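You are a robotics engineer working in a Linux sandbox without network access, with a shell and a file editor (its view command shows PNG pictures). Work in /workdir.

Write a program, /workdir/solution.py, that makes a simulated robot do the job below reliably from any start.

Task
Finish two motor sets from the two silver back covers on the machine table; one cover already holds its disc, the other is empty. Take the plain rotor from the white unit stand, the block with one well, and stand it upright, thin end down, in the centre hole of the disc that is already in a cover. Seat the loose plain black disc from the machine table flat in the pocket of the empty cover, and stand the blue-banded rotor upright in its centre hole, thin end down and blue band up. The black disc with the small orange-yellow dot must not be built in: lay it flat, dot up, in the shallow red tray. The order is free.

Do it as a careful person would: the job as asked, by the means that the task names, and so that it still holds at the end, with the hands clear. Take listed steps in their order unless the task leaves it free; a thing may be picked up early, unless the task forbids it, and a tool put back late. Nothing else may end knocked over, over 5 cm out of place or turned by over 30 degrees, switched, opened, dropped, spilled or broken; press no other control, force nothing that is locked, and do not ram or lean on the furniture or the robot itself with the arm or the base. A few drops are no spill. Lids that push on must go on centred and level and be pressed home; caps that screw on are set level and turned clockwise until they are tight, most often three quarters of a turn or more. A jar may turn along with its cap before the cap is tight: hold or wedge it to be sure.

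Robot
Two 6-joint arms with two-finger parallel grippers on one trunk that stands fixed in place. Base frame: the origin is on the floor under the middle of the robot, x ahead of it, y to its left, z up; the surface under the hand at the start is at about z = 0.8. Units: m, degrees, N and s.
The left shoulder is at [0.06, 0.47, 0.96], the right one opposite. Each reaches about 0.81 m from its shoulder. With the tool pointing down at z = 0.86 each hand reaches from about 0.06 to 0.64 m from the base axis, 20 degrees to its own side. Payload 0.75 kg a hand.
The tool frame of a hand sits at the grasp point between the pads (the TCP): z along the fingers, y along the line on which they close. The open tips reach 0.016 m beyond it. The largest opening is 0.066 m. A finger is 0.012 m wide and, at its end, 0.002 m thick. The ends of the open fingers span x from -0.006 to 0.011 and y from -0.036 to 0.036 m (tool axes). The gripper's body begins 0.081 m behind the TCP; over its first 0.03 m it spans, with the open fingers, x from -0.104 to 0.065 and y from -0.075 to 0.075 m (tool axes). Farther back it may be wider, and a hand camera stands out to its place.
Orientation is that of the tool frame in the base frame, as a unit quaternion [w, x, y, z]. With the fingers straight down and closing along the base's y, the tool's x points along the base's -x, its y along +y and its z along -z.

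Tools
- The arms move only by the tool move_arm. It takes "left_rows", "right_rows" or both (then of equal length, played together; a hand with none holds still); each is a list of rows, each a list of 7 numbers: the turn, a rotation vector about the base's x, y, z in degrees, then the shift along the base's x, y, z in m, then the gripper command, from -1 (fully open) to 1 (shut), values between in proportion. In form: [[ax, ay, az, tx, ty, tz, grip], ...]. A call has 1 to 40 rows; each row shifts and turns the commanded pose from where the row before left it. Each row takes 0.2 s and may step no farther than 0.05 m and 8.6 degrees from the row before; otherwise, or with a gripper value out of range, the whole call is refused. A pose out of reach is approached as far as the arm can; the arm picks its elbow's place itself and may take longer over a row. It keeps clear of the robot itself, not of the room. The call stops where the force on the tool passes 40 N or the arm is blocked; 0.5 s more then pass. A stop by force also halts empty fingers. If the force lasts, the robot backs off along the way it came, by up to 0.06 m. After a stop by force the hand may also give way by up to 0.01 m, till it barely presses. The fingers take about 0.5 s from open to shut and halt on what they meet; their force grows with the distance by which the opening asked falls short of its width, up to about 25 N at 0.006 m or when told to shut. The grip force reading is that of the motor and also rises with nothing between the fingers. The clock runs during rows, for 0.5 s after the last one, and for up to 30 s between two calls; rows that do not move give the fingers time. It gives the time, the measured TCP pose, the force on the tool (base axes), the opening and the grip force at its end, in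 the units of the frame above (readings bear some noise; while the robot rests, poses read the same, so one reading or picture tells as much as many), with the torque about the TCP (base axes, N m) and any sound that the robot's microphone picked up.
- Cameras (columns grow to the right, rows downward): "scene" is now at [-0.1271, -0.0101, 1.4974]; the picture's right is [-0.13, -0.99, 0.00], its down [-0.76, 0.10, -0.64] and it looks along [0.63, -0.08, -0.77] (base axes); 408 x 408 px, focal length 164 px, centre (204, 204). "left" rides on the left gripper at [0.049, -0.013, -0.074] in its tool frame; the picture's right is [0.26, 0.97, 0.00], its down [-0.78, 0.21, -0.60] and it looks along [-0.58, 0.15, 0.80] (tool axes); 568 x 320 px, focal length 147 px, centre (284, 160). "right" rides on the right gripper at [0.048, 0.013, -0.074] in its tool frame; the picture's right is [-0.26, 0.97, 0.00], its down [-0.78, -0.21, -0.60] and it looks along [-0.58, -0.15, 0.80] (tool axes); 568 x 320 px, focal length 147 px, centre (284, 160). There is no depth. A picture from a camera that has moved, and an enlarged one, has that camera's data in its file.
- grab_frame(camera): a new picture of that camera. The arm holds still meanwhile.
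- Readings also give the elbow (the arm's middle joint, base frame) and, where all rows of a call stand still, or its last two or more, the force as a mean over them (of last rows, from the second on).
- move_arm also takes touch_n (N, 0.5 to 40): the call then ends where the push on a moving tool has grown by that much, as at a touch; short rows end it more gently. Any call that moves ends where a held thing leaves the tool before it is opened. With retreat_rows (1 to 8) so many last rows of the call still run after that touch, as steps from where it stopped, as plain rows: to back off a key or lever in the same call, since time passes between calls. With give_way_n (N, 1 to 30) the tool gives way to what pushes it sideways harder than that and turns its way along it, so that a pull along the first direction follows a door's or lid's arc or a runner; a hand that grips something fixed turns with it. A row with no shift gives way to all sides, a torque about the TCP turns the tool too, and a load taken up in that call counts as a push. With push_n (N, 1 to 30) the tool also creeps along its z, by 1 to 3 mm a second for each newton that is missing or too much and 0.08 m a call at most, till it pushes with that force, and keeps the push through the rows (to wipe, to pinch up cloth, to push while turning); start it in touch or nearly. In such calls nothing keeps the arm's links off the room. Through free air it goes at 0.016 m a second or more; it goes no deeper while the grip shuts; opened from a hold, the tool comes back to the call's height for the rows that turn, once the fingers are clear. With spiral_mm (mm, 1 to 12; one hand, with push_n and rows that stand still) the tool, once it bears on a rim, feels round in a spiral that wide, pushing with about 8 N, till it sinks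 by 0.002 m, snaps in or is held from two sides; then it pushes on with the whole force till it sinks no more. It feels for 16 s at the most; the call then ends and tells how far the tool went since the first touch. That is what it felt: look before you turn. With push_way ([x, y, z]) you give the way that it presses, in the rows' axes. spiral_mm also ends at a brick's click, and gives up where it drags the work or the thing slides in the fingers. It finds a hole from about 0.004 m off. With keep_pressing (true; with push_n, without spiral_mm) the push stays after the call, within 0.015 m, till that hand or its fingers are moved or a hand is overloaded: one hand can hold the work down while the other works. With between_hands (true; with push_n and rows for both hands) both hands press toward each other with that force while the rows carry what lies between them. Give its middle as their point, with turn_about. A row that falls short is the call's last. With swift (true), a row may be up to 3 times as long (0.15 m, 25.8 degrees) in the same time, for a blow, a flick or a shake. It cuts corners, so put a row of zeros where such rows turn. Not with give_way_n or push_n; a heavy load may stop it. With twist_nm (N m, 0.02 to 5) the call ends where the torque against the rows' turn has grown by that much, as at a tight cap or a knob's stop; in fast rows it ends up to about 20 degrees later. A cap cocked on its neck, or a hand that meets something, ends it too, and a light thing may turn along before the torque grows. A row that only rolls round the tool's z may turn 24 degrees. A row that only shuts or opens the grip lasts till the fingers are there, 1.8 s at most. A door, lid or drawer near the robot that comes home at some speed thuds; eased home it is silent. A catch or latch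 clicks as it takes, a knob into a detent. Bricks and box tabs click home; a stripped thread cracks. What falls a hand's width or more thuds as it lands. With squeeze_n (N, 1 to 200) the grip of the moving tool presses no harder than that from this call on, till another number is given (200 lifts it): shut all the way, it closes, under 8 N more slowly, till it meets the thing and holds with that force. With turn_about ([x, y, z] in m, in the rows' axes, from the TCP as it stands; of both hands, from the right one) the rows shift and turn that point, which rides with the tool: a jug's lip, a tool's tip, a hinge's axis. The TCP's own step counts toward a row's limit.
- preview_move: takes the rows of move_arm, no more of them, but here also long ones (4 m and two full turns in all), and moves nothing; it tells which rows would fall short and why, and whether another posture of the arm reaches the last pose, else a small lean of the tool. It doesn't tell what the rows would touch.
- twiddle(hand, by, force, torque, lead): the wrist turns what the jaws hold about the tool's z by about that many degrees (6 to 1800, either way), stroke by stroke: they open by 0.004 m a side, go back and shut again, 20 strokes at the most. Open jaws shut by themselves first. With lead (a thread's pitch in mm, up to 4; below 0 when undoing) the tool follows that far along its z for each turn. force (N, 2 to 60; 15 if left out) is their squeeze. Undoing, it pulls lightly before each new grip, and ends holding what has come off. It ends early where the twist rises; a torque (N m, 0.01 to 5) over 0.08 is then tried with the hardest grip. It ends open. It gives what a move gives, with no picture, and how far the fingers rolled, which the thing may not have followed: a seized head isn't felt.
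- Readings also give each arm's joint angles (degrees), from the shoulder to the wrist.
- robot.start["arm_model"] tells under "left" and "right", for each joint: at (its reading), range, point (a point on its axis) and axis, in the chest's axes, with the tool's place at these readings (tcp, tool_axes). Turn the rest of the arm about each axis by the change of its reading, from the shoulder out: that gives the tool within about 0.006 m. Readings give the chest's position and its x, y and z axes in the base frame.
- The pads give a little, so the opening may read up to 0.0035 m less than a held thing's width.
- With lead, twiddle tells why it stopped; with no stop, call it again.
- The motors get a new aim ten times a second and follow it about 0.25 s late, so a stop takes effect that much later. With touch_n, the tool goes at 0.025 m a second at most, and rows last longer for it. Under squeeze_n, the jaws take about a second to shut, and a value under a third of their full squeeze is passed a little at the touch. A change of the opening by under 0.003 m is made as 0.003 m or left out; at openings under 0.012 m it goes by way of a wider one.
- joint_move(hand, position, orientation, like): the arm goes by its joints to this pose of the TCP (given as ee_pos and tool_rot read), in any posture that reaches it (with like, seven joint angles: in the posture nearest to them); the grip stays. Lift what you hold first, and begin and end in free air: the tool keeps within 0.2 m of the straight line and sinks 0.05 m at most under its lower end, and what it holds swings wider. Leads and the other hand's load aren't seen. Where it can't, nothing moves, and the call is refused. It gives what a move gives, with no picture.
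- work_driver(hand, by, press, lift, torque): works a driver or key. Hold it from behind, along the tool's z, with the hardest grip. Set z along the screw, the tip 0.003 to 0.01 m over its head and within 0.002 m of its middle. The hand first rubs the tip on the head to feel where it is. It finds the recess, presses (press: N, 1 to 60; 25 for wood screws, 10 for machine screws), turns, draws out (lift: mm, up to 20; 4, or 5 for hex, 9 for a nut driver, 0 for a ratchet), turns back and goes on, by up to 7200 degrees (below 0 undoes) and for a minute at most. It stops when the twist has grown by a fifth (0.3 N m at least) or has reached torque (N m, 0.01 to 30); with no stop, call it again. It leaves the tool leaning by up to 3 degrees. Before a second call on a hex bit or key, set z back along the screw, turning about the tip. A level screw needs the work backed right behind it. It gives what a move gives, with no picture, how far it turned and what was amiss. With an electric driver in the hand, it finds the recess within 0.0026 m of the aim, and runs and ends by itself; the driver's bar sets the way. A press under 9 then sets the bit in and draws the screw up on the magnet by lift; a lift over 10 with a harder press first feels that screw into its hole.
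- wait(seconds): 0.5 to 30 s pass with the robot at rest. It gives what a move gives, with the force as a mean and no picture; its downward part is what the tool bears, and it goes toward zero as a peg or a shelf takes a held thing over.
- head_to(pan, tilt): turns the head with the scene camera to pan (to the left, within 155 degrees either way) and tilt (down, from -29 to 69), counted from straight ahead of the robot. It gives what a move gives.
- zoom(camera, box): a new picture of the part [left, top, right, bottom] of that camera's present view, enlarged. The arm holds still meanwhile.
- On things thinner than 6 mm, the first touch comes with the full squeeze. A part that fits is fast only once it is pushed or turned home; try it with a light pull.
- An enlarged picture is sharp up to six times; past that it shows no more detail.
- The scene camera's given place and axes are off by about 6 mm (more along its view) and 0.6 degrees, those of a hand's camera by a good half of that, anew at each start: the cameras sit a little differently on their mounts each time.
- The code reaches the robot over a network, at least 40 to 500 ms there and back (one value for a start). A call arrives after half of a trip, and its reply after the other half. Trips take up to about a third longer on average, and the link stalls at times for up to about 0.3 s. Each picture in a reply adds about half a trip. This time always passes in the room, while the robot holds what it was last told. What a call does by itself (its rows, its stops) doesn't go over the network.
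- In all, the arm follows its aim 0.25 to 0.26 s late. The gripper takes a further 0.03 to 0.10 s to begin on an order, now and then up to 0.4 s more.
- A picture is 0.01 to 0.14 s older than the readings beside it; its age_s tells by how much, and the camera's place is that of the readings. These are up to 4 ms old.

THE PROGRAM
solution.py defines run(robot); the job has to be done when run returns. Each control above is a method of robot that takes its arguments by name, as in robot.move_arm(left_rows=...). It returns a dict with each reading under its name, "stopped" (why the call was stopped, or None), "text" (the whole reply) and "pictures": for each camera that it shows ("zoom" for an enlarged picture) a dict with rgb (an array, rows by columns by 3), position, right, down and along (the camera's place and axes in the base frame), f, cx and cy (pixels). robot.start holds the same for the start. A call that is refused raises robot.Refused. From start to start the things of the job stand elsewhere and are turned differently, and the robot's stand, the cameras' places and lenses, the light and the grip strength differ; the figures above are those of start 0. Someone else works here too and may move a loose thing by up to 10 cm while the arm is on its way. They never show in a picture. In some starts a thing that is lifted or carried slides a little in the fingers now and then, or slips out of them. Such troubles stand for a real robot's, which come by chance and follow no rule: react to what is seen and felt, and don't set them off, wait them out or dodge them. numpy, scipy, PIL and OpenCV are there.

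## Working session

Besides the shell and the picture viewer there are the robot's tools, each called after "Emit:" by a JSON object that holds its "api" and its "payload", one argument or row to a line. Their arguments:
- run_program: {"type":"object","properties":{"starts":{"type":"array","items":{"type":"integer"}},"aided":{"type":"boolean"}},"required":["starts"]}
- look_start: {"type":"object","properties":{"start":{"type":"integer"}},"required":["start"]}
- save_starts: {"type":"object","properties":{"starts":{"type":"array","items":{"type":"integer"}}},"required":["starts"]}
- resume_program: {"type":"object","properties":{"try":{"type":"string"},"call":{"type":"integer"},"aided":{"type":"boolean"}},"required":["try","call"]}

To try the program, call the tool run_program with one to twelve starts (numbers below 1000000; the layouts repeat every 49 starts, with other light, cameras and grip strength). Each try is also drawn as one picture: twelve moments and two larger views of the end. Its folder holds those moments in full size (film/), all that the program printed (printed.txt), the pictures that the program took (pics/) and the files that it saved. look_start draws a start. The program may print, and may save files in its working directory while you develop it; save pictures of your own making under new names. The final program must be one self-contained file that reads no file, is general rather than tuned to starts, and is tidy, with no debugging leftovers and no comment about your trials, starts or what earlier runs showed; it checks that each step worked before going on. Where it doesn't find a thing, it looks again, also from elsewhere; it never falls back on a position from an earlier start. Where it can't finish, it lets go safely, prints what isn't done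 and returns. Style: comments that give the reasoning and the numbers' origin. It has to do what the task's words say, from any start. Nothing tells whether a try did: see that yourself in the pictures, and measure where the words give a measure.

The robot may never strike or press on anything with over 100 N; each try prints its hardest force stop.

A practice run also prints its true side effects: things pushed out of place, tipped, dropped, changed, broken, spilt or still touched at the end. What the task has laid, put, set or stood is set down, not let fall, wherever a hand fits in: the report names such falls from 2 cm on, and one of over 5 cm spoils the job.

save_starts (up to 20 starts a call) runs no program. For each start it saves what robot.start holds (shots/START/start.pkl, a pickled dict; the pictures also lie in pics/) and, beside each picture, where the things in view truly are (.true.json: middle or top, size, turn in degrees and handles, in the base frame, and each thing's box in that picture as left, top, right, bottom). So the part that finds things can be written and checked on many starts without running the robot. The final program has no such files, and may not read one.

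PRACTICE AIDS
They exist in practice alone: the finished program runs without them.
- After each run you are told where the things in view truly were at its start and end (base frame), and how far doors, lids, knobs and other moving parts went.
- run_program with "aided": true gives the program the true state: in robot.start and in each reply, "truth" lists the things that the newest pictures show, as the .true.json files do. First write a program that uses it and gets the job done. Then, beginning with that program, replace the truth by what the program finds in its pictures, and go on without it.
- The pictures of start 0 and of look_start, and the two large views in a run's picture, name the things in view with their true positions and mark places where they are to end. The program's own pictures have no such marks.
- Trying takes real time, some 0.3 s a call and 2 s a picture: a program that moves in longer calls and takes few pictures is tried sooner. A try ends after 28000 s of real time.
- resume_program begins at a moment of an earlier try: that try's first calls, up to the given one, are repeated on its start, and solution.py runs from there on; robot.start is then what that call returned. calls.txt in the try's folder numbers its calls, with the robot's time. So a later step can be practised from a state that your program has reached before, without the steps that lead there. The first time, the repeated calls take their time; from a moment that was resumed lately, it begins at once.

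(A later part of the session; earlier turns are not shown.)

```bash
cd /workdir/dev; cat parts/10_geometry.py parts/20_pictures.py
```

```text
"""Finish two motor sets: a disc and an upright rotor in each cover, the dotted disc in the tray.

A rotor's foot finds its hole only from 1.5 mm off, while the arms read wrong by millimetres and
degrees and have no usable force sense. So the job is done by sight:

* Each part has a model outline, which is fitted to the edges of enlarged pictures.
* One Kalman filter holds the parts' poses together with the errors of the arms and the cameras.
  What is held and where it is to go are seen in the same picture, so these errors cancel.
* Hand, grip and way are chosen by the room that they leave and by what the shoulder can lift.
* Each step is checked. After any trouble the table is surveyed again and the job goes on from
  what is seen there; a disc that has fallen face down is turned over from hand to hand.
* The job ends when a last look from the head shows everything in place.

Lengths are in metres and angles in radians; a pose is a 4 x 4 matrix, and a twist is a shift
followed by a rotation vector.
"""

import collections
import contextlib
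import functools
import itertools

import cv2
import numpy as np
from scipy.spatial.transform import Rotation

MM = 0.001
DEG = np.pi / 180
UP = np.array([0.0, 0.0, 1.0])
TABLE_Z = 0.8           # as the task gives it; the filter refines it


class Trouble(Exception):
    """A step did not come out as it should; the text says what was seen."""


# ---------------------------------------------------------------- geometry

def rot(vector):
    """Rotation matrix of a rotation vector."""
    return cv2.Rodrigues(np.asarray(vector, float))[0]


def rotvec(matrix):
    """Rotation vector of a rotation matrix (the direct form is exact for small turns)."""
    cos = (np.trace(matrix) - 1) / 2
    if cos < -0.9:
        return Rotation.from_matrix(matrix).as_rotvec()
    skew = (matrix - matrix.T)[[2, 0, 1], [1, 2, 0]] / 2
    sin = np.linalg.norm(skew)
    return skew * (np.arctan2(sin, cos) / sin if sin > 1e-9 else 1.0)


def unit(v):
    return np.asarray(v, float) / np.linalg.norm(v, axis=-1, keepdims=True)


def frame(place=(0, 0, 0), axes=None):
    pose = np.eye(4)
    pose[:3, 3] = place
    if axes is not None:
        pose[:3, :3] = axes
    return pose


def inverse(pose):
    return frame(-pose[:3, :3].T @ pose[:3, 3], pose[:3, :3].T)


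def apply(pose, points):
    return np.asarray(points) @ pose[:3, :3].T + pose[:3, 3]


def nudged(pose, twist):
    """The pose shifted by twist[:3] and turned about its own origin by twist[3:]."""
    return frame(pose[:3, 3] + twist[:3], rot(twist[3:]) @ pose[:3, :3])


def corrected(pose, twist):
    """The same for a twist in the pose's own axes."""
    return pose @ nudged(np.eye(4), twist)


def shifted(pose, shift):
    return frame(pose[:3, 3] + shift, pose[:3, :3])


def upright_at(pose):
    """A frame with the base's axes at the origin of a pose, in that pose's coordinates."""
    return frame(axes=pose[:3, :3].T)


def twist_between(start, end):
    return np.r_[end[:3, 3] - start[:3, 3], rotvec(end[:3, :3] @ start[:3, :3].T)]


def spreads(shift_mm, turn_degrees):
    """Spread of a twist: three shifts and three turns, each given once for all or singly."""
    return np.r_[np.ones(3) * shift_mm * MM, np.ones(3) * turn_degrees * DEG]


def attitude(heading, lean):
    """Tool axes with the fingers leaning from straight down toward a heading, the jaws level.

    With a positive lean the hand's camera is on the low side and looks under what is held.
    """
    return rot(heading * UP) @ rot([0, -lean, 0]) @ np.diag([-1.0, 1.0, -1.0])


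def bearing(v):
    return np.arctan2(v[1], v[0])


def angle_about(axis, start, end):
    """The turn about an axis that brings one direction nearest to another."""
    return np.arctan2(np.linalg.det([axis, start, end]), start @ end - (axis @ start) * (axis @ end))


def tilt_of(pose):
    return np.arccos(np.clip(pose[2, 2], -1, 1))


def circle(count):
    """Level unit vectors all round."""
    angles = np.arange(count) * 2 * np.pi / count
    return np.stack([np.cos(angles), np.sin(angles), 0 * angles], 1)


class Chain:
    """One arm's kinematics in the base frame, from the model that the robot reports."""

    JOINTS = [0, 1, 3, 4, 5, 6]     # the third of the seven readings is a fixed joint

    def __init__(self, start, side):
        model = start["arm_model"][side]
        chest = np.array(start["chest position"])
        self.at = np.radians(model["at"])[self.JOINTS]
        self.points = np.array(model["point"])[self.JOINTS] + chest
        self.axes = unit(np.array(model["axis"])[self.JOINTS])
        left, _, right = np.linalg.svd(np.array(model["tool_axes"]).T)
        self.tool = frame(np.array(model["tcp"]) + chest, left @ right)
        self.shoulder = self.points[1]
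        self.range = np.radians(model["range"])[self.JOINTS]
        # Plans keep off the joint stops, off the stretched elbow (straight at 11 degrees) and
        # off the straight wrist, where the robot's own solver would flip the forearm.
        self.roomy = self.range + np.array([4, -4]) * DEG
        self.roomy[2, 0] = 24 * DEG
        self.roomy[3] = -140 * DEG, 140 * DEG
        self.roomy[4, 0] = 16 * DEG

    def forward(self, joints):
        """Tool pose, and the place and direction of each joint's axis."""
        turn, shift = np.eye(3), np.zeros(3)
        points, axes = np.empty((6, 3)), np.empty((6, 3))
        for i in range(6):
            points[i], axes[i] = turn @ self.points[i] + shift, turn @ self.axes[i]
            turn = turn @ rot(self.axes[i] * (joints[i] - self.at[i]))
            shift = points[i] - turn @ self.points[i]
        return frame(shift, turn) @ self.tool, points, axes

    def pose(self, joints):
        return self.forward(joints)[0]

    def jacobian(self, joints):
        pose, points, axes = self.forward(joints)
        return pose, np.vstack([np.cross(axes, pose[:3, 3] - points).T, axes.T])

    def torques(self, joints, load):
        """Gravity's torque on each joint (N m): of the arm itself, and of a load (kg) at the TCP.

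        The masses of upper arm, forearm and hand are those usual for an arm of this build.
        """
        pose, points, axes = self.forward(joints)
        shoulder, elbow, wrist = points[[1, 2, 4]]
        places = np.array([0.26 * shoulder + 0.74 * elbow, 0.37 * elbow + 0.63 * wrist,
                           (wrist + pose[:3, 3]) / 2, pose[:3, 3]])
        per_kg = (np.cross(places[:, None] - points, -9.81 * UP) * axes).sum(2)
        per_kg[0, 2:] = per_kg[1, 3:] = 0
        return np.array([0.79, 0.74, 0.7]) @ per_kg[:3], load * per_kg[3]

    def solve(self, goal):
        """Joint angles for a tool pose, elbow up and wrist bent forward; None if out of reach.

        The wrist's three axes meet in a point, so each joint in turn has one thing to aim.
        """
        shoulder, elbow, wrist = self.points[[1, 2, 4]]
        target = apply(goal @ inverse(self.tool), wrist) - shoulder
        upper, fore = np.linalg.norm([elbow - shoulder, wrist - elbow], axis=1)
        cos_bend = (target @ target - upper ** 2 - fore ** 2) / (2 * upper * fore)
        if abs(cos_bend) > 1:
            return None
        joints = self.at.copy()
        joints[2] += np.arccos(cos_bend) - angle_about(self.axes[2], elbow - shoulder, wrist - elbow)
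        for i, column in ((0, None), (1, None), (3, 2), (4, 2), (5, 0)):
            pose, points, axes = self.forward(joints)
            now, wanted = (points[4] - shoulder, target) if i < 2 else (pose[:3, column], goal[:3, column])
            joints[i] += angle_about(axes[i], now, wanted)
        return (joints + np.pi) % (2 * np.pi) - np.pi


# ---------------------------------------------------------------- pictures

# What an edge of an outline looks like. The first three have a sign: the named quantity grows
# along the edge's normal. Polished steel mirrors its surroundings, so its edges have none.
BRIGHTER, BLUER, REDDER, ANY_EDGE = range(4)

# Colours in a View of the whole table, scaled so that the table is a neutral grey of about 150.
COLOURS = {
    "black": lambda r, g, b: r + g + b < 3 * 65,
    "bright": lambda r, g, b: r + g + b > 3 * 100,
    "red": lambda r, g, b: r > 1.35 * g + 5,
    "blue": lambda r, g, b: (b > 1.35 * r + 12) & (b > 1.08 * g),
    "yellow": lambda r, g, b: (r > 1.3 * b + 25) & (g > b + 15),
}


def sample(image, pixels):
    """Bilinear samples at an (n, m, 2) array of pixels."""
    pixels = pixels.astype(np.float32)
    return cv2.remap(image, pixels[..., 0], pixels[..., 1], cv2.INTER_LINEAR)


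class View:
    """A picture with its camera's data."""

    def __init__(self, picture):
        self.rgb, self.f = picture["rgb"], picture["f"]
        self.centre = np.array([picture["cx"], picture["cy"]]) - 0.5    # as an array index
        self.size = np.array(self.rgb.shape[1::-1])
        left, _, right = np.linalg.svd(np.stack([picture[k] for k in ("right", "down", "along")], 1))
        self.read_pose = frame(picture["position"], left @ right)
        # Scaled to a fixed level, so that thresholds hold in any light.
        self.level = 150 / max(np.percentile(self.rgb[::4, ::4].mean(2), 80), 60)
        self.tint = np.percentile(self.rgb[::4, ::4], 60, axis=(0, 1)) + 1.0
        self.hidden = np.zeros(self.rgb.shape[:2], np.uint8)    # where the fingers are
        self._gradients, self._fields = {}, {}

    def project(self, points):
        return self.centre + self.f * points[..., :2] / np.maximum(points[..., 2:], 1e-3)

    def from_above(self, camera, low, high, pixel):
        """What a camera at the same place would show of the table between two corners if it
        looked straight down. There a thing keeps its size wherever it lies."""
        centre = np.array([camera[0, 3] - low[0], high[1] - camera[1, 3]]) / pixel
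        xs, ys = np.meshgrid(np.arange(low[0] + pixel / 2, high[0], pixel), np.arange(high[1] - pixel / 2, low[1], -pixel))
        pixels = self.project(apply(inverse(camera), np.stack([xs, ys, 0 * xs + TABLE_Z], -1)))
        view = View(dict(rgb=sample(self.rgb, pixels), f=(camera[2, 3] - TABLE_Z) / pixel, cx=centre[0], cy=centre[1],
                         position=camera[:3, 3], right=[1, 0, 0], down=[0, -1, 0], along=-UP))
        view.level = self.level
        return view

    def pixel_rates(self, points, origin):
        """How the pixels of points move with a twist of their body about origin: (n, 2, 6)."""
        rates = np.zeros((len(points), 2, 3))
        rates[:, 0, 0] = rates[:, 1, 1] = 1
        rates[:, :, 2] = -points[:, :2] / points[:, 2:]
        rates *= (self.f / points[:, 2])[:, None, None]
        return np.concatenate([rates, np.cross((points - origin)[:, None], rates)], 2)

    def shows(self, pixels, border=3):
        inside = ((pixels > border) & (pixels < self.size - 1 - border)).all(-1)
        u, v = np.clip(np.rint(pixels), 0, self.size - 1).astype(int).T
        return inside & (self.hidden[v, u] == 0)

    def share(self, colour, points):
        """What share of the points that show has this colour; none if hardly any show."""
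        pixels = self.project(points)
        u, v = np.rint(pixels[self.shows(pixels)]).astype(int).T
        balanced = self.rgb[v, u] * self.level * self.tint.mean() / self.tint
        return COLOURS[colour](*balanced.T).mean() if len(u) > 5 else 0.0

    def gradients(self, blur):
        """Gradients (along u, along v) of brightness, blueness and redness."""
        if blur not in self._gradients:
            rgb = (self.rgb * self.level).astype(np.float32)
            red, green, blue = cv2.split(cv2.GaussianBlur(rgb, (0, 0), blur))
            layers = cv2.merge([(red + green + blue) / 3, blue - red, red - green])
            self._gradients[blur] = [cv2.Sobel(layers, cv2.CV_32F, *way, scale=blur / 8)
                                     for way in ((1, 0), (0, 1))]
        return self._gradients[blur]

    def field(self, look, blur):
        """Edge directions as two layers, of length near 1 on clear edges and near 0 on grain."""
        if (look, blur) not in self._fields:
            du, dv = self.gradients(blur)
            if look == ANY_EDGE:    # the doubled angle takes the sign away
                size = (du ** 2 + dv ** 2).sum(2) + 3.0 ** 2
                layers = (du ** 2 - dv ** 2).sum(2) / size, 2 * (du * dv).sum(2) / size
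            else:
                du, dv = du[..., look], dv[..., look]
                size = np.sqrt(du ** 2 + dv ** 2 + 5.0 ** 2)
                layers = du / size, dv / size
            self._fields[look, blur] = layers
        return self._fields[look, blur]

    def score_shifts(self, pixels, normals, looks, reach, blur, stride, shares=1.0):
        """How well an outline lies on edges (1: all of it) at each shift up to reach pixels."""
        steps = int(np.ceil(reach / stride))
        pad = steps * stride
        total = np.zeros((2 * steps + 1, 2 * steps + 1), np.float32)
        doubled = np.stack([normals[:, 0] ** 2 - normals[:, 1] ** 2, 2 * normals.prod(1)], 1)
        weights = (np.where(looks == ANY_EDGE, doubled.T, normals.T) * shares).T.astype(np.float32)
        centres = np.rint(pixels).astype(int)
        first = np.maximum(0, -((centres - pad) // stride))     # clip the window to the picture
        last = np.minimum(2 * steps, (self.size - 1 - centres + pad) // stride) + 1
        low, high = centres - pad + first * stride, centres - pad + (last - 1) * stride + 1
        for look, weight, a, b, c, d in itertools.compress(zip(looks, weights, first, last, low, high),
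                                                           (last > first).all(1)):
            for layer, factor in zip(self.field(look, blur), weight):
                total[a[1]:b[1], a[0]:b[0]] += factor * layer[c[1]:d[1]:stride, c[0]:d[0]:stride]
        offsets = np.arange(-pad, pad + 1, stride)
        return total / len(pixels), np.stack(np.meshgrid(offsets, offsets), -1)

    def find_edges(self, pixels, normals, looks, reach):
        """Distance along each normal to the best edge within reach, and whether there is one."""
        steps = np.arange(-reach, reach + 0.1, 0.5)
        line = pixels[:, None] + normals[:, None] * steps[:, None]
        du, dv = (sample(layers, line) for layers in self.gradients(1.0))
        nu, nv = normals[:, 0, None, None], normals[:, 1, None, None]
        across, along = du * nu + dv * nv, du * nv - dv * nu
        rows, layer, signless = np.arange(len(pixels)), np.minimum(looks, 2), looks == ANY_EDGE
        across, along = (np.where(signless[:, None], np.linalg.norm(g, axis=2), g[rows, :, layer])
                         for g in (across, along))
        middle = across[:, 1:-1]
        peak = ((middle >= across[:, :-2]) & (middle >= across[:, 2:]) & (middle > 3.5)
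                & (np.abs(along[:, 1:-1]) < 0.4 * middle + 1))
        # Reflections inside steel are often stronger than its outline, so strength counts
        # little there and nearness decides.
        merit = np.where(signless[:, None], np.minimum(middle, 10), np.minimum(middle, 30))
        best = (peak * merit / (1 + (steps[1:-1] / reach) ** 2)).argmax(1)
        a, b, c = (across[rows, best + k] for k in range(3))
        fraction = np.clip((a - c) / np.minimum(2 * (a - 2 * b + c), -1e-6), -0.5, 0.5)
        return steps[best + 1] + 0.5 * fraction, peak[rows, best]
```

```bash
cd /workdir/dev; sed -n '200,$p' parts/30_shapes.py; cat parts/40_belief.py; cat build.sh; awk 'length>125{print FILENAME": "FNR": "length}' parts/*.py
```

```text
                       for (bottom, top, radius), count in zip(cylinders, (12, 2, 2, 18, 1, 12))])

    @classmethod
    def outline(cls, eye):
        radii, heights = cls.flank[:, :1], cls.flank[:, 2:3]
        grazing = np.arccos(np.minimum(radii / np.hypot(eye[0], eye[1]), 1))
        rows = [cls.rims, cls.seams] if np.linalg.norm(eye) < 0.25 else [cls.rims]      # too fine from afar
        for angles in (bearing(eye) - grazing, bearing(eye) + grazing):     # where the sight grazes it
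            outward = np.c_[np.cos(angles), np.sin(angles), 0 * angles]
            rows.append(edge_rows(radii * outward + heights * UP, UP, outward, ANY_EDGE))
        return np.vstack(rows)

    @classmethod
    def heights_for(cls, width):
        """Heights on the axis, about 12 mm apart, at which the rotor is nearest to this width."""
        misses = np.abs(2 * cls.cylinders[:, 2] - width)
        return [height for bottom, top, _ in cls.cylinders[misses < misses.min() + 3.5 * MM]
                for height in np.arange(bottom + 4 * MM, top, 12 * MM)]


class BlueRotor(Rotor):
    BAND = Rotor.FOOT + 108 * MM, Rotor.FOOT + 118.5 * MM
    colour, spots = "blue", patch([9.6], np.mean(BAND) + MM)
    band = np.vstack([ring(9.6 * MM, height, 24, BLUER) for height in BAND])
    band[:, 6:9] = np.repeat([UP, -UP], 24, 0)

    @classmethod
    def outline(cls, eye):
        return np.vstack([super().outline(eye), cls.band])


class Stand(Shape):
    """White block with the well in its middle. Origin: the middle of its foot."""

    HALF, TOP = 55 * MM, 68 * MM
    cylinders = [(0, TOP, HALF)]
    colour, spots = "bright", patch([35, 45], TOP)
    yaws, cell, resting = np.arange(0, 90, 6) * DEG, 0.04, frame((0, 0, TABLE_Z))
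    rim = prism_rim(rectangle(HALF, HALF), TOP, ANY_EDGE)
    seat = frame((0, 0, TOP + 31 * MM))     # the rotor's body, 62 mm long, rests on the top

    @classmethod
    def outline(cls, eye):
        return np.vstack([wall_outline(cls.rim, cls.TOP, eye), cls.rim[facing(cls.rim, eye)]])

    @classmethod
    def gap(cls, points):
        return gap_from(np.abs(points[:, :2]) - cls.HALF, points[:, 2] - cls.TOP)


class FullStand(Stand):
    """With the rotor in it. Bare, it looks much like a machine's base, and glare hides its edges."""

    RISE = Stand.seat[2, 3]
    cylinders = np.vstack([Stand.cylinders, Rotor.cylinders + [RISE, RISE, 0]])

    @classmethod
    def outline(cls, eye):
        return np.vstack([super().outline(eye), lifted(Rotor.outline(eye - cls.RISE * UP), cls.RISE)])


class Tray(Shape):
    """Shallow red tray. Origin: the middle of its foot."""

    HALF, TOP, FLOOR, WALL = np.array([78, 73]) * MM, 30 * MM, 4 * MM, 4 * MM
    colour, spots = "red", patch([20, 40, 60], 10 * MM)
    yaws, cell, resting = np.arange(0, 180, 10) * DEG, 0.06, frame((0, 0, TABLE_Z))
    rim = prism_rim(rectangle(*HALF), TOP, REDDER)
    rim = rim[(np.abs(rim[:, :2]) < HALF - 10 * MM).any(1)]     # the corners are round

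    @classmethod
    def outline(cls, eye):
        return wall_outline(cls.rim, cls.TOP, eye) * ([1] * 6 + [-1] * 3 + [1])

    @classmethod
    def holds(cls, pose):
        """Whether a disc at this pose is in the tray. Beside it, it would be far farther out."""
        return (np.abs(pose[:2, 3]) < cls.HALF - Disc.RADIUS / 2).all() and pose[2, 3] < cls.TOP

    @classmethod
    def gap(cls, points):
        """From the wall, taken 10 mm thicker outward so that no finger seems to fit through it."""
        beyond = gap_from(np.abs(points[:, :2]) - cls.HALF)
        return gap_from(np.maximum(beyond - 10 * MM, -beyond - cls.WALL), points[:, 2] - cls.TOP)


class Gripper:
    """The hand in its tool frame; a finger's y counts outward from its pad."""

    TIP, TIP_X = 15.5 * MM, (-4 * MM, 6.4 * MM)
    POINT = frame((np.mean(TIP_X), 0, TIP))     # the end of the shut fingers
    PAD = 3 * MM * UP                           # where a rotor's axis passes between them
    # The three straight edges of a fingertip that the hand's camera sees, and their outsides.
    EDGES = np.array([[(6.44, 2.09, 15), (10.34, 10.77, -5), (1, 0, 0)],
                      [(5, 0, 15.42), (-2.5, 0, 15.5), (0, -0.5, 1)],
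                      [(-3.96, 0.11, 14), (-11.4, 2.14, -6), (-1, -0.5, 0)]]) * MM
    TAPER = np.array([[(-4, 0, 15.5), (-4, 2, 15.5), (6.4, 2, 15.5), (6.4, 0, 15.5)],
                      [(-27, 4, -55), (-27, 30, -55), (20, 31, -55), (20, 4, -55)]]) * MM
    # With its bow and its slide, this is what a finger hides from the camera.
    HULL = np.vstack([*TAPER, np.array([(20, 41, -41), (22, 50, -66), (-27, 0, -80)]) * MM])
    # Spheres of 12 mm that fill the body, the bracket behind it and the camera.
    BODY = np.array([(*point, 12) for point in itertools.chain(
        itertools.product((-23, 0, 23), range(-63, 64, 21), (-87, -105, -122)),
        itertools.product((-92, -70, -48), (-18, 0, 18), (-97, -122)),
        itertools.product((40, 54), (-15, 0, 15), (-78, -95)))]) * MM

    @staticmethod
    def on_both(points, opening):
        return [(points + [0, opening / 2, 0]) * [1, side, 1] for side in (1, -1)]

    @classmethod
    def tips(cls, opening):
        return np.array(cls.on_both(cls.POINT[:3, 3], opening))

    @classmethod
    def outline(cls, opening):
        return np.vstack([segment(*(line + [0, opening / 2, 0]) * [1, side, 1], 10, outward * [1, side, 1], BRIGHTER)
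                          for side in (1, -1) for line, outward in zip(cls.EDGES[:, :2], cls.EDGES[:, 2])])

    @classmethod
    def fingers(cls, opening):
        """Points along the fingers' edges."""
        shares = np.array([0, 0.06, 0.12, 0.2, 0.3, 0.4, 0.55, 0.7, 0.85, 1])[:, None, None]
        corners = cls.TAPER[0] + shares * (cls.TAPER[1] - cls.TAPER[0])
        points = np.concatenate([corners, (corners + np.roll(corners, 1, 1)) / 2]).reshape(-1, 3)
        return np.vstack(cls.on_both(points, opening))


# ---------------------------------------------------------------- what is known, and how well

class Belief:
    """A Kalman filter over named blocks of small corrections."""

    def __init__(self):
        self.mean, self.cov, self.blocks = np.zeros(0), np.zeros((0, 0)), {}

    def reset(self, key, sigma):
        """Make a block zero, with this spread and no tie to the others."""
        if key not in self.blocks:
            self.blocks[key] = np.arange(len(sigma)) + len(self.mean)
            self.mean, self.cov = np.pad(self.mean, (0, len(sigma))), np.pad(self.cov, (0, len(sigma)))
        self.fade(key, 0, sigma)

    def fade(self, key, keep, sigma):
        """Keep this share of a block; the rest becomes unknown again, with spread sigma."""
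        index = self.blocks[key]
        self.mean[index] *= keep
        self.cov[index] *= keep
        self.cov[:, index] *= keep
        self.loosen(key, np.sqrt(1 - keep ** 2) * np.asarray(sigma))

    def loosen(self, key, sigma):
        index = self.blocks[key]
        self.cov[index, index] += np.square(sigma)

    def __getitem__(self, key):
        return self.mean[self.blocks[key]]

    def linearise(self, pose_of, keys):
        """A pose that depends on these blocks, and the Jacobian of its twist."""
        pose, jacobian = pose_of(), np.zeros((6, len(self.mean)))
        for i in np.concatenate([self.blocks[key] for key in keys]):
            self.mean[i] += 1e-5
            jacobian[:, i] = twist_between(pose, pose_of()) / 1e-5
            self.mean[i] -= 1e-5
        return pose, jacobian

    def update(self, pose_of, keys, fit):
        """Take in a fitted outline. Iterated, because the arms' errors reach several degrees."""
        before = self.mean.copy()
        for _ in range(3):
            pose, jacobian = self.linearise(pose_of, keys)
            rows = fit.rows @ jacobian
            news = fit.values - fit.rows @ twist_between(fit.pose, pose) + rows @ (self.mean - before)
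            gain = np.linalg.solve(rows @ self.cov @ rows.T + np.eye(len(rows)), rows @ self.cov).T
            self.mean = before + gain @ news
        keep = np.eye(len(self.mean)) - gain @ rows
        self.cov = keep @ self.cov @ keep.T + gain @ gain.T


class Fit:
    """An outline laid on a picture's edges, starting from a pose in the camera's frame.

    outline_at(pose) gives the rows that show; prior and spread are the expected pose and the
    covariance of its twist. Afterwards rows @ twist = values is what the edges say, in units
    of their own uncertainty, and support is the share of the outline that lies on an edge.
    """

    EDGE_NOISE = 0.8    # px; more than the grain gives, as neighbouring errors go together
    FIRM = 0.5          # a support that chance hardly gives

    def __init__(self, view, outline_at, pose, prior, spread, misfit):
        self.support, self.count, self.pose = 0.0, 0, pose
        weight = np.linalg.inv(spread + 1e-12 * np.eye(6))
        for reach in (5, 3.5, 2.5, 2, 2):
            points, pixels, normals, looks = in_picture(view, outline_at(self.pose), self.pose)
            if len(points) < 12:
                return
            offset, found = view.find_edges(pixels, normals, looks, reach)
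            rates = np.einsum("nk,nkj->nj", normals, view.pixel_rates(points, self.pose[:3, 3]))
            away, step = twist_between(prior, self.pose), np.zeros(6)
            for _ in range(4):      # Cauchy weights leave out edges that belong to other things
                trust = found / (1 + ((offset - rates @ step) / (0.3 * reach)) ** 2)
                weighted = rates.T * trust / self.EDGE_NOISE ** 2
                step = np.linalg.solve(weighted @ rates + weight, weighted @ offset - weight @ away)
            self.pose, offset = nudged(self.pose, step), offset - rates @ step
        on_edge = found & (np.abs(offset) < 1.0 + 0.15 * MM * view.f / self.pose[2, 3])
        self.support, self.count = on_edge.mean(), int(on_edge.sum())
        self.even_support = np.mean(on_edge * evened(normals))
        away = twist_between(prior, self.pose)
        self.surprise = np.sqrt(away @ weight @ away)
        # Errors that all points share: the model's own (more if it may have caught on reflections),
        # its misfit (which reads as distance, or as a lean toward the eye), the picture's centre
        # and the blur's bias (0.25 px each).
        sight, own = self.pose[:3, 3], spreads(0.1, 0.3) if self.support > self.FIRM else spreads(2, 2)
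        shared = np.c_[rates * own, misfit * rates[:, :3] @ sight,
                       misfit * rates[:, 3:] @ np.cross(unit(sight), self.pose[:3, 2]),
                       0.25 * normals, np.full(len(normals), 0.25)]
        noise = np.diag(self.EDGE_NOISE ** 2 / np.maximum(trust, 1e-6)) + shared @ shared.T
        white = np.linalg.solve(np.linalg.cholesky(noise), np.c_[rates, offset])
        basis, self.rows = np.linalg.qr(white[:, :6])
        self.values = basis.T @ white[:, 6]


def evened(normals):
    """Weights by which a long outline's ends count as much as its sides. Straight clutter
    often fits the sides, but not the ends."""
    rarity = np.einsum("ni,ij,nj->n", normals, np.linalg.inv(normals.T @ normals + np.eye(2)), normals)
    return rarity / rarity.mean()


def in_picture(view, rows, pose):
    """Camera points, pixels, pixel normals and looks of those rows that the picture shows."""
    points = apply(pose, rows[:, :3])
    pixels = view.project(points)
    along, outward = (view.project(points + 1e-4 * rows[:, k:k + 3] @ pose[:3, :3].T) - pixels
                      for k in (3, 6))
    normals = unit(along[:, ::-1] * [1, -1] + 1e-12)
    normals *= np.where((normals * outward).sum(1) < 0, -1, 1)[:, None]
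    shown = view.shows(pixels) & (points[:, 2] > 0.02)
    return points[shown], pixels[shown], normals[shown], rows[shown, 9].astype(int)


def search(view, outline_at, pose, spread, tries=80):
    """Where the outline lies best, as (score, pose) with the best first.

    All shifts in the picture that the spread allows are scored; what the spread leaves open
    besides (distance, tilt) is drawn at random, as often as it changes the outline's shape.
    """
    points = in_picture(view, outline_at(pose), pose)[0]
    if len(points) < 12:
        return []
    rates = view.pixel_rates(points, pose[:3, 3])
    mean_rate = rates.mean(0)
    shift_cov = mean_rate @ spread @ mean_rate.T + np.eye(2)
    by_shift = spread @ mean_rate.T @ np.linalg.inv(shift_cov)
    rest = spread - by_shift @ mean_rate @ spread
    values, vectors = np.linalg.eigh(rest)
    root = vectors * np.sqrt(np.maximum(values, 0))
    change = np.sqrt(((rates @ root) ** 2).sum() / len(points))     # px
    blur = 2.0 if view.f / pose[2, 3] > 2000 else 1.2               # finer than 0.5 mm a pixel?
    reach = min(3.5 * np.sqrt(np.linalg.eigvalsh(shift_cov)[1]) + 2, 160)
    draws = np.random.default_rng(0).normal(size=(int(np.clip(4 * change ** 2, 1, tries)), 6))
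    draws[0] = 0
    found = []
    for draw in draws:
        guess = nudged(pose, root @ draw)
        _, pixels, normals, looks = in_picture(view, outline_at(guess), guess)
        if len(pixels) < 0.6 * len(points):
            continue
        scores, shifts = view.score_shifts(pixels, normals, looks, reach, blur, round(blur))
        scores -= 0.004 * ((shifts @ np.linalg.inv(shift_cov)) * shifts).sum(-1)    # prefer the near
        best = np.unravel_index(scores.argmax(), scores.shape)
        found.append((scores[best], nudged(guess, by_shift @ shifts[best])))
    return sorted(found, key=lambda entry: -entry[0])


def best_fit(view, outline_at, pose, spread, misfit=Shape.misfit):
    """The best supported fit among the search's best guesses, or None."""
    fits = [Fit(view, outline_at, guess, pose, spread, misfit)
            for _, guess in search(view, outline_at, pose, spread)[:6]]
    fits = [fit for fit in fits if fit.count >= 12]
    return max(fits, key=lambda fit: fit.support - 0.004 * fit.surprise ** 2, default=None)


#!/bin/bash
cd /workdir/dev; if [ "$1" = final ]; then cat parts/*.py > ../solution.py; else cat parts/*.py hooks.py $1 > ../solution.py; fi; python3 -m py_compile ../solution.py
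```

Emit:
{"api": "run_program", "payload": {
  "starts": [252,253,254,255,256,257,258,259,260,261,262,263],
  "aided": true
}}

```text
start 252: the program ran to its end; ended at 346 s after 237 calls; force stops 0; side effects: none; picture: runs/067_start252/film.png
truly, at the start (base frame, m): rotor middle [0.527, 0.065, 0.912], turned -90.0 degrees; inertia disc bore top [0.465, 0.23, 0.798], turned -102.0 degrees; inertia disc middle [0.364, -0.126, 0.804], turned -146.0 degrees; back cover pocket top [0.519, -0.06, 0.813], turned -172.0 degrees; blue banded rotor middle [0.505, -0.252, 0.82], turned -90.0 degrees; inertia disc bore top [0.364, -0.126, 0.785], turned 37.0 degrees; test disc middle [0.395, 0.14, 0.806], turned 78.0 degrees; red reject tray top [0.713, -0.247, 0.803], turned 118.0 degrees; back cover middle [0.519, -0.06, 0.812], turned -170.0 degrees; bench scale middle [0.46, -0.45, 0.809], turned -90.0 degrees; bench scale tare button middle [0.374, -0.505, 0.819], slid to -0.0 (shut 0.0, open 0.002); white unit stand middle [0.527, 0.065, 0.834], turned -90.0 degrees; top drawer middle [0.486, 0.626, 0.637], slid to 0.0 (shut 0.0, open 0.34); red reject tray middle [0.713, -0.247, 0.815], turned 118.0 degrees; green rack middle [0.645, 0.01, 0.811], turned -90.0 degrees; back button middle [0.622, 0.4, 0.839], slid to -0.0 (shut 0.0, open 0.004)
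truly, at the end (base frame, m): rotor middle [0.466, 0.23, 0.88], turned -101.0 degrees; inertia disc bore top [0.465, 0.23, 0.798], turned -102.0 degrees; inertia disc middle [0.52, -0.06, 0.817], turned -135.0 degrees; back cover pocket top [0.519, -0.06, 0.813], turned -172.0 degrees; blue banded rotor middle [0.52, -0.059, 0.88], turned 68.0 degrees; inertia disc bore top [0.52, -0.06, 0.798], turned 48.0 degrees; test disc middle [0.712, -0.247, 0.81], turned 29.0 degrees; red reject tray top [0.713, -0.247, 0.803], turned 118.0 degrees; bench scale tare button middle [0.374, -0.505, 0.819], slid to -0.0 (shut 0.0, open 0.002); bench scale middle [0.46, -0.45, 0.809], turned -90.0 degrees; gauge measure button middle [0.395, -0.668, 0.842], slid to -0.0 (shut 0.0, open 0.004); gauge probe middle [0.45, -0.744, 0.955], slid to -0.0 (shut 0.0, open 0.06); inertia disc middle [0.465, 0.23, 0.817], turned -90.0 degrees; back cover middle [0.465, 0.23, 0.812], turned -90.0 degrees; back button middle [0.622, 0.4, 0.839], slid to -0.0 (shut 0.0, open 0.004); arbor press ram middle [0.71, -0.45, 1.123], slid to 0.0 (shut 0.0, open 0.039)
truly, parts that move: bench scale tare button slides from 0 (shut) to 2 (open) mm: -0 at the start, -0 to -0 on the way, -0 at the end; top drawer slides from 0 (shut) to 340 (open) mm: 0 at the start, 0 to 0 on the way, 0 at the end; back button slides from 0 (shut) to 4 (open) mm: -0 at the start, -0 to -0 on the way, -0 at the end; gauge measure button slides from 0 (shut) to 4 (open) mm: -0 at the start, -0 to -0 on the way, -0 at the end; gauge probe slides from 0 (shut) to 60 (open) mm: -0 at the start, -0 to -0 on the way, -0 at the end; arbor press ram slides from 0 (shut) to 39 (open) mm: 0 at the start, 0 to 0 on the way, 0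 at the end; arbor press lever turns from 0 (shut) to 90 (open) degrees: -0 at the start, -0 to -0 on the way, -0 at the end; index button slides from 0 (shut) to 4 (open) mm: -0 at the start, -0 to -0 on the way, -0 at the end
the right camera does not show the plain disc where it should be
the right arm stopped: stopped in row 8 (right hand): the held thing left the tool; the commanded pose is now the measured one
the plain disc is not in the fingers, which read 0 mm
the right arm stopped: stopped in row 9 (right hand): the held thing left the tool; the commanded pose is now the measured one
the plain disc is not in the fingers, which read 0 mm

start 253: the program ran to its end; ended at 237 s after 148 calls; force stops 0; side effects: none; picture: runs/067_start253/film.png
truly, at the start (base frame, m): rotor middle [0.477, 0.065, 0.912], turned -90.0 degrees; inertia disc bore top [0.415, 0.23, 0.798], turned -102.0 degrees; inertia disc middle [0.346, -0.162, 0.804], turned 164.0 degrees; back cover pocket top [0.469, -0.136, 0.813], turned -131.0 degrees; blue banded rotor middle [0.455, -0.252, 0.82], turned -90.0 degrees; inertia disc bore top [0.346, -0.162, 0.785], turned -13.0 degrees; test disc middle [0.306, 0.079, 0.806], turned -41.0 degrees; red reject tray top [0.643, -0.229, 0.803], turned 86.0 degrees; back cover middle [0.469, -0.136, 0.812], turned -129.0 degrees; bench scale middle [0.41, -0.45, 0.809], turned -90.0 degrees; arbor press ram middle [0.66, -0.45, 1.123], slid to 0.0 (shut 0.0, open 0.039); bench scale tare button middle [0.324, -0.505, 0.819], slid to -0.0 (shut 0.0, open 0.002); red reject tray middle [0.643, -0.229, 0.815], turned 86.0 degrees; white unit stand middle [0.477, 0.065, 0.834], turned -90.0 degrees; arbor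 press lever middle [0.666, -0.495, 1.228], turned to -0.0 degrees (shut 0.0, open 90.0); top drawer middle [0.436, 0.626, 0.637], slid to 0.0 (shut 0.0, open 0.34)
truly, at the end (base frame, m): rotor middle [0.414, 0.229, 0.88], turned -109.0 degrees; inertia disc bore top [0.414, 0.229, 0.798], turned -102.0 degrees; inertia disc middle [0.469, -0.136, 0.817], turned 149.0 degrees; back cover pocket top [0.469, -0.136, 0.813], turned -131.0 degrees; blue banded rotor middle [0.47, -0.135, 0.88], turned 83.0 degrees; inertia disc bore top [0.469, -0.136, 0.798], turned -28.0 degrees; test disc middle [0.62, -0.229, 0.81], turned -86.0 degrees; red reject tray top [0.643, -0.229, 0.803], turned 86.0 degrees; bench scale tare button middle [0.324, -0.505, 0.819], slid to -0.0 (shut 0.0, open 0.002); bench scale middle [0.41, -0.45, 0.809], turned -90.0 degrees; gauge measure button middle [0.345, -0.668, 0.842], slid to -0.0 (shut 0.0, open 0.004); inertia disc middle [0.414, 0.229, 0.817], turned -90.0 degrees; back cover middle [0.414, 0.23, 0.812], turned -90.0 degrees; gauge probe middle [0.4, -0.744, 0.955], slid to -0.0 (shut 0.0, open 0.06); arbor press ram middle [0.66, -0.45, 1.123], slid to 0.0 (shut 0.0, open 0.039); press power switch middle [0.576, 0.25, 0.844], turned to 90.0 degrees (shut 0.0, open 90.0)
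truly, parts that move: arbor press ram slides from 0 (shut) to 39 (open) mm: 0 at the start, 0 to 0 on the way, 0 at the end; bench scale tare button slides from 0 (shut) to 2 (open) mm: -0 at the start, -0 to -0 on the way, -0 at the end; arbor press lever turns from 0 (shut) to 90 (open) degrees: -0 at the start, -0 to -0 on the way, -0 at the end; top drawer slides from 0 (shut) to 340 (open) mm: 0 at the start, 0 to 0 on the way, 0 at the end; gauge measure button slides from 0 (shut) to 4 (open) mm: -0 at the start, -0 to -0 on the way, -0 at the end; gauge probe slides from 0 (shut) to 60 (open) mm: -0 at the start, -0 to -0 on the way, -0 at the end; press power switch turns from 0 (shut) to 90 (open) degrees: 90 at the start, 90 to 90 on the way, 90 at the end; index button slides from 0 (shut) to 4 (open) mm: -0 at the start, -0 to -0 on the way, -0 at the end

start 254: the program ran to its end; ended at 277 s after 154 calls; force stops 0; side effects: none; picture: runs/067_start254/film.png
truly, at the start (base frame, m): rotor middle [0.477, 0.065, 0.912], turned -90.0 degrees; inertia disc bore top [0.415, 0.23, 0.798], turned -102.0 degrees; inertia disc middle [0.308, -0.199, 0.804], turned 55.0 degrees; back cover pocket top [0.442, -0.096, 0.813], turned -82.0 degrees; blue banded rotor middle [0.455, -0.253, 0.82], turned -90.0 degrees; inertia disc bore top [0.308, -0.199, 0.785], turned -122.0 degrees; test disc middle [0.333, 0.06, 0.806], turned 46.0 degrees; red reject tray top [0.732, -0.225, 0.803], turned 103.0 degrees; back cover middle [0.442, -0.096, 0.812], turned -80.0 degrees; bench scale middle [0.41, -0.45, 0.809], turned -90.0 degrees; bench scale tare button middle [0.324, -0.505, 0.819], slid to -0.0 (shut 0.0, open 0.002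); arbor press ram middle [0.66, -0.45, 1.123], slid to 0.0 (shut 0.0, open 0.039); top drawer middle [0.436, 0.626, 0.637], slid to 0.0 (shut 0.0, open 0.34); arbor press lever middle [0.666, -0.495, 1.228], turned to -0.0 degrees (shut 0.0, open 90.0); white unit stand middle [0.477, 0.065, 0.834], turned -90.0 degrees
truly, at the end (base frame, m): rotor middle [0.416, 0.229, 0.88], turned -90.0 degrees; inertia disc bore top [0.415, 0.229, 0.798], turned -102.0 degrees; inertia disc middle [0.443, -0.095, 0.817], turned 56.0 degrees; back cover pocket top [0.443, -0.095, 0.813], turned -82.0 degrees; blue banded rotor middle [0.443, -0.094, 0.88], turned 83.0 degrees; inertia disc bore top [0.443, -0.095, 0.798], turned -121.0 degrees; test disc middle [0.712, -0.253, 0.81], turned 30.0 degrees; red reject tray top [0.732, -0.225, 0.803], turned 103.0 degrees; bench scale tare button middle [0.324, -0.505, 0.819], slid to -0.0 (shut 0.0, open 0.002); bench scale middle [0.41, -0.45, 0.809], turned -90.0 degrees; gauge measure button middle [0.345, -0.668, 0.842], slid to -0.0 (shut 0.0, open 0.004); inertia disc middle [0.415, 0.229, 0.817], turned -90.0 degrees; gauge probe middle [0.4, -0.744, 0.955], slid to -0.0 (shut 0.0, open 0.06); back cover middle [0.415, 0.23, 0.812], turned -90.0 degrees; arbor press ram middle [0.66, -0.45, 1.123], slid to 0.0 (shut 0.0, open 0.039); arbor press lever middle [0.666, -0.495, 1.228], turned to -0.0 degrees (shut 0.0, open 90.0)
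truly, parts that move: bench scale tare button slides from 0 (shut) to 2 (open) mm: -0 at the start, -0 to -0 on the way, -0 at the end; arbor press ram slides from 0 (shut) to 39 (open) mm: 0 at the start, 0 to 0 on the way, 0 at the end; top drawer slides from 0 (shut) to 340 (open) mm: 0 at the start, 0 to 0 on the way, 0 at the end; arbor press lever turns from 0 (shut) to 90 (open) degrees: -0 at the start, -0 to -0 on the way, -0 at the end; gauge measure button slides from 0 (shut) to 4 (open) mm: -0 at the start, -0 to -0 on the way, -0 at the end; gauge probe slides from 0 (shut) to 60 (open) mm: -0 at the start, -0 to -0 on the way, -0 at the end; press power switch turns from 0 (shut) to 90 (open) degrees: 90 at the start, 90 to 90 on the way, 90 at the end; index button slides from 0 (shut) to 4 (open) mm: -0 at the start, -0 to -0 on the way, -0 at the end

start 255: the program ran to its end; ended at 312 s after 180 calls; force stops 0; side effects: none; picture: runs/067_start255/film.png
truly, at the start (base frame, m): rotor middle [0.477, 0.065, 0.912], turned -90.0 degrees; inertia disc bore top [0.415, 0.23, 0.798], turned -102.0 degrees; inertia disc middle [0.31, -0.106, 0.804], turned 155.0 degrees; back cover pocket top [0.431, -0.133, 0.813], turned 109.0 degrees; blue banded rotor middle [0.455, -0.252, 0.82], turned -90.0 degrees; inertia disc bore top [0.31, -0.106, 0.785], turned -22.0 degrees; test disc middle [0.317, 0.021, 0.806], turned -120.0 degrees; red reject tray top [0.714, -0.27, 0.803], turned -179.0 degrees; arbor press ram middle [0.66, -0.45, 1.123], slid to 0.0 (shut 0.0, open 0.039); bench scale middle [0.41, -0.45, 0.809], turned -90.0 degrees; back cover middle [0.431, -0.133, 0.812], turned 111.0 degrees; bench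 scale tare button middle [0.324, -0.505, 0.819], slid to -0.0 (shut 0.0, open 0.002); arbor press lever middle [0.666, -0.495, 1.228], turned to -0.0 degrees (shut 0.0, open 90.0); red reject tray middle [0.714, -0.27, 0.815], turned -179.0 degrees; gauge measure button middle [0.345, -0.668, 0.842], slid to -0.0 (shut 0.0, open 0.004); top drawer middle [0.436, 0.626, 0.637], slid to 0.0 (shut 0.0, open 0.34)
truly, at the end (base frame, m): rotor middle [0.414, 0.23, 0.88], turned -91.0 degrees; inertia disc bore top [0.414, 0.23, 0.798], turned -102.0 degrees; inertia disc middle [0.431, -0.132, 0.817], turned 149.0 degrees; back cover pocket top [0.431, -0.133, 0.813], turned 109.0 degrees; blue banded rotor middle [0.432, -0.132, 0.88], turned 84.0 degrees; inertia disc bore top [0.431, -0.132, 0.798], turned -28.0 degrees; test disc middle [0.692, -0.27, 0.81], turned -140.0 degrees; red reject tray top [0.714, -0.27, 0.803], turned -179.0 degrees; bench scale tare button middle [0.324, -0.505, 0.819], slid to -0.0 (shut 0.0, open 0.002); bench scale middle [0.41, -0.45, 0.809], turned -90.0 degrees; gauge measure button middle [0.345, -0.668, 0.842], slid to -0.0 (shut 0.0, open 0.004); inertia disc middle [0.414, 0.23, 0.817], turned -90.0 degrees; gauge probe middle [0.4, -0.744, 0.955], slid to -0.0 (shut 0.0, open 0.06); back cover middle [0.414, 0.23, 0.812], turned -90.0 degrees; arbor press ram middle [0.66, -0.45, 1.123], slid to 0.0 (shut 0.0, open 0.039); press power switch middle [0.576, 0.25, 0.844], turned to 90.0 degrees (shut 0.0, open 90.0)
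truly, parts that move: arbor press ram slides from 0 (shut) to 39 (open) mm: 0 at the start, 0 to 0 on the way, 0 at the end; bench scale tare button slides from 0 (shut) to 2 (open) mm: -0 at the start, -0 to -0 on the way, -0 at the end; arbor press lever turns from 0 (shut) to 90 (open) degrees: -0 at the start, -0 to -0 on the way, -0 at the end; gauge measure button slides from 0 (shut) to 4 (open) mm: -0 at the start, -0 to -0 on the way, -0 at the end; top drawer slides from 0 (shut) to 340 (open) mm: 0 at the start, 0 to 0 on the way, 0 at the end; gauge probe slides from 0 (shut) to 60 (open) mm: -0 at the start, -0 to -0 on the way, -0 at the end; gauge air valve turns from 0 (shut) to 90 (open) degrees: 0 at the start, 0 to 0 on the way, 0 at the end; press power switch turns from 0 (shut) to 90 (open) degrees: 90 at the start, 90 to 90 on the way, 90 at the end
the right camera does not show the plain disc where it should be

start 256: the program ran to its end; ended at 296 s after 195 calls; force stops 0; side effects: none; picture: runs/067_start256/film.png
truly, at the start (base frame, m): rotor middle [0.527, 0.065, 0.912], turned -90.0 degrees; inertia disc bore top [0.465, 0.23, 0.798], turned -102.0 degrees; inertia disc middle [0.364, -0.255, 0.804], turned -164.0 degrees; back cover pocket top [0.507, -0.063, 0.813], turned -10.0 degrees; blue banded rotor middle [0.505, -0.252, 0.82], turned -90.0 degrees; inertia disc bore top [0.364, -0.255, 0.785], turned 19.0 degrees; test disc middle [0.348, 0.087, 0.806], turned -95.0 degrees; red reject tray top [0.726, -0.263, 0.803], turned 45.0 degrees; back cover middle [0.507, -0.063, 0.812], turned -8.0 degrees; top drawer middle [0.486, 0.626, 0.637], slid to 0.0 (shut 0.0, open 0.34); bench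 scale middle [0.46, -0.45, 0.809], turned -90.0 degrees; bench scale tare button middle [0.374, -0.505, 0.819], slid to -0.0 (shut 0.0, open 0.002)
truly, at the end (base frame, m): rotor middle [0.465, 0.229, 0.88], turned -106.0 degrees; inertia disc bore top [0.466, 0.23, 0.798], turned -103.0 degrees; inertia disc middle [0.507, -0.063, 0.817], turned -147.0 degrees; back cover pocket top [0.507, -0.063, 0.813], turned -10.0 degrees; blue banded rotor middle [0.507, -0.063, 0.88], turned 69.0 degrees; inertia disc bore top [0.507, -0.063, 0.798], turned 36.0 degrees; test disc middle [0.708, -0.278, 0.81], turned -135.0 degrees; red reject tray top [0.726, -0.263, 0.803], turned 45.0 degrees; bench scale tare button middle [0.374, -0.505, 0.819], slid to -0.0 (shut 0.0, open 0.002); bench scale middle [0.46, -0.45, 0.809], turned -90.0 degrees; gauge measure button middle [0.395, -0.668, 0.842], slid to -0.0 (shut 0.0, open 0.004); inertia disc middle [0.466, 0.23, 0.817], turned -91.0 degrees; back cover middle [0.465, 0.23, 0.812], turned -90.0 degrees; arbor press ram middle [0.71, -0.45, 1.123], slid to 0.0 (shut 0.0, open 0.039); press power switch middle [0.626, 0.25, 0.844], turned to 90.0 degrees (shut 0.0, open 90.0); arbor press lever middle [0.716, -0.495, 1.228], turned to -0.0 degrees (shut 0.0, open 90.0)
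truly, parts that move: top drawer slides from 0 (shut) to 340 (open) mm: 0 at the start, 0 to 0 on the way, 0 at the end; bench scale tare button slides from 0 (shut) to 2 (open) mm: -0 at the start, -0 to -0 on the way, -0 at the end; gauge measure button slides from 0 (shut) to 4 (open) mm: -0 at the start, -0 to -0 on the way, -0 at the end; gauge probe slides from 0 (shut) to 60 (open) mm: -0 at the start, -0 to -0 on the way, -0 at the end; arbor press ram slides from 0 (shut) to 39 (open) mm: 0 at the start, 0 to 0 on the way, 0 at the end; arbor press lever turns from 0 (shut) to 90 (open) degrees: -0 at the start, -0 to -0 on the way, -0 at the end; gauge air valve turns from 0 (shut) to 90 (open) degrees: 0 at the start, 0 to 0 on the way, 0 at the end; press power switch turns from 0 (shut) to 90 (open) degrees: 90 at the start, 90 to 90 on the way, 90 at the end
the right arm stopped: stopped in row 13 (right hand): the held thing left the tool; the commanded pose is now the measured one
the plain disc is not in the fingers, which read 0 mm

start 257: the program ran to its end; ended at 272 s after 165 calls; force stops 0; side effects: none; picture: runs/067_start257/film.png
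truly, at the start (base frame, m): rotor middle [0.477, 0.065, 0.912], turned -90.0 degrees; inertia disc bore top [0.415, 0.23, 0.798], turned -102.0 degrees; inertia disc middle [0.328, -0.134, 0.804], turned -45.0 degrees; back cover pocket top [0.471, -0.06, 0.813], turned -44.0 degrees; blue banded rotor middle [0.455, -0.253, 0.82], turned -90.0 degrees; inertia disc bore top [0.328, -0.134, 0.785], turned 138.0 degrees; test disc middle [0.322, 0.027, 0.806], turned 73.0 degrees; red reject tray top [0.693, -0.219, 0.803], turned -161.0 degrees; back cover middle [0.471, -0.06, 0.812], turned -42.0 degrees; bench scale middle [0.41, -0.45, 0.809], turned -90.0 degrees; bench scale tare button middle [0.324, -0.505, 0.819], slid to -0.0 (shut 0.0, open 0.002); top drawer middle [0.436, 0.626, 0.637], slid to 0.0 (shut 0.0, open 0.34); arbor press ram middle [0.66, -0.45, 1.123], slid to 0.0 (shut 0.0, open 0.039); white unit stand middle [0.477, 0.065, 0.834], turned -90.0 degrees; green rack middle [0.595, 0.01, 0.811], turned -90.0 degrees; red reject tray middle [0.693, -0.219, 0.815], turned -161.0 degrees
truly, at the end (base frame, m): rotor middle [0.416, 0.23, 0.88], turned -92.0 degrees; inertia disc bore top [0.415, 0.23, 0.798], turned -102.0 degrees; inertia disc middle [0.471, -0.06, 0.817], turned -17.0 degrees; back cover pocket top [0.471, -0.06, 0.813], turned -44.0 degrees; blue banded rotor middle [0.472, -0.059, 0.88], turned -127.0 degrees; inertia disc bore top [0.471, -0.06, 0.798], turned 166.0 degrees; test disc middle [0.669, -0.227, 0.81], turned 45.0 degrees; red reject tray top [0.693, -0.219, 0.803], turned -161.0 degrees; bench scale tare button middle [0.324, -0.505, 0.819], slid to -0.0 (shut 0.0, open 0.002); bench scale middle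 [0.41, -0.45, 0.809], turned -90.0 degrees; gauge measure button middle [0.345, -0.668, 0.842], slid to -0.0 (shut 0.0, open 0.004); inertia disc middle [0.415, 0.23, 0.817], turned -90.0 degrees; gauge probe middle [0.4, -0.744, 0.955], slid to -0.0 (shut 0.0, open 0.06); back cover middle [0.415, 0.23, 0.812], turned -90.0 degrees; arbor press ram middle [0.66, -0.45, 1.123], slid to 0.0 (shut 0.0, open 0.039); press power switch middle [0.576, 0.25, 0.844], turned to 90.0 degrees (shut 0.0, open 90.0)
truly, parts that move: bench scale tare button slides from 0 (shut) to 2 (open) mm: -0 at the start, -0 to -0 on the way, -0 at the end; top drawer slides from 0 (shut) to 340 (open) mm: 0 at the start, 0 to 0 on the way, 0 at the end; arbor press ram slides from 0 (shut) to 39 (open) mm: 0 at the start, 0 to 0 on the way, 0 at the end; gauge measure button slides from 0 (shut) to 4 (open) mm: -0 at the start, -0 to -0 on the way, -0 at the end; gauge probe slides from 0 (shut) to 60 (open) mm: -0 at the start, -0 to -0 on the way, -0 at the end; arbor press lever turns from 0 (shut) to 90 (open) degrees: -0 at the start, -0 to -0 on the way, -0 at the end; gauge air valve turns from 0 (shut) to 90 (open) degrees: 0 at the start, 0 to 0 on the way, 0 at the end; press power switch turns from 0 (shut) to 90 (open) degrees: 90 at the start, 90 to 90 on the way, 90 at the end
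the right camera does not show the blue-banded rotor where it should be

start 258: the program ran to its end; ended at 306 s after 179 calls; force stops 0; side effects: none; picture: runs/067_start258/film.png
truly, at the start (base frame, m): rotor middle [0.477, 0.015, 0.912], turned -90.0 degrees; inertia disc bore top [0.415, 0.18, 0.798], turned -102.0 degrees; inertia disc middle [0.323, -0.206, 0.804], turned -137.0 degrees; back cover pocket top [0.45, -0.129, 0.813], turned 98.0 degrees; blue banded rotor middle [0.455, -0.302, 0.82], turned -90.0 degrees; inertia disc bore top [0.323, -0.206, 0.785], turned 46.0 degrees; test disc middle [0.333, -0.07, 0.806], turned -96.0 degrees; red reject tray top [0.721, -0.269, 0.803], turned -12.0 degrees; bench scale middle [0.41, -0.5, 0.809], turned -90.0 degrees; arbor press ram middle [0.66, -0.5, 1.123], slid to 0.0 (shut 0.0, open 0.039); bench scale tare button middle [0.324, -0.555, 0.819], slid to -0.0 (shut 0.0, open 0.002); back cover middle [0.45, -0.129, 0.812], turned 100.0 degrees; arbor press lever middle [0.666, -0.545, 1.228], turned to -0.0 degrees (shut 0.0, open 90.0); top drawer middle [0.436, 0.576, 0.637], slid to 0.0 (shut 0.0, open 0.34); red reject tray middle [0.721, -0.269, 0.815], turned -12.0 degrees; gauge measure button middle [0.345, -0.718, 0.842], slid to -0.0 (shut 0.0, open 0.004)
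truly, at the end (base frame, m): rotor middle [0.415, 0.179, 0.88], turned -89.0 degrees; inertia disc bore top [0.415, 0.18, 0.798], turned -102.0 degrees; inertia disc middle [0.452, -0.13, 0.817], turned -140.0 degrees; back cover pocket top [0.452, -0.13, 0.813], turned 98.0 degrees; blue banded rotor middle [0.453, -0.13, 0.88], turned 83.0 degrees; inertia disc bore top [0.452, -0.13, 0.798], turned 43.0 degrees; test disc middle [0.699, -0.265, 0.81], turned -68.0 degrees; red reject tray top [0.721, -0.269, 0.803], turned -12.0 degrees; bench scale middle [0.41, -0.5, 0.809], turned -90.0 degrees; bench scale tare button middle [0.324, -0.555, 0.819], slid to -0.0 (shut 0.0, open 0.002); arbor press ram middle [0.66, -0.5, 1.123], slid to 0.0 (shut 0.0, open 0.039); gauge measure button middle [0.345, -0.718, 0.842], slid to -0.0 (shut 0.0, open 0.004); inertia disc middle [0.415, 0.18, 0.817], turned -90.0 degrees; back cover middle [0.415, 0.18, 0.812], turned -90.0 degrees; gauge probe middle [0.4, -0.794, 0.955], slid to -0.0 (shut 0.0, open 0.06); arbor press lever middle [0.666, -0.545, 1.228], turned to -0.0 degrees (shut 0.0, open 90.0)
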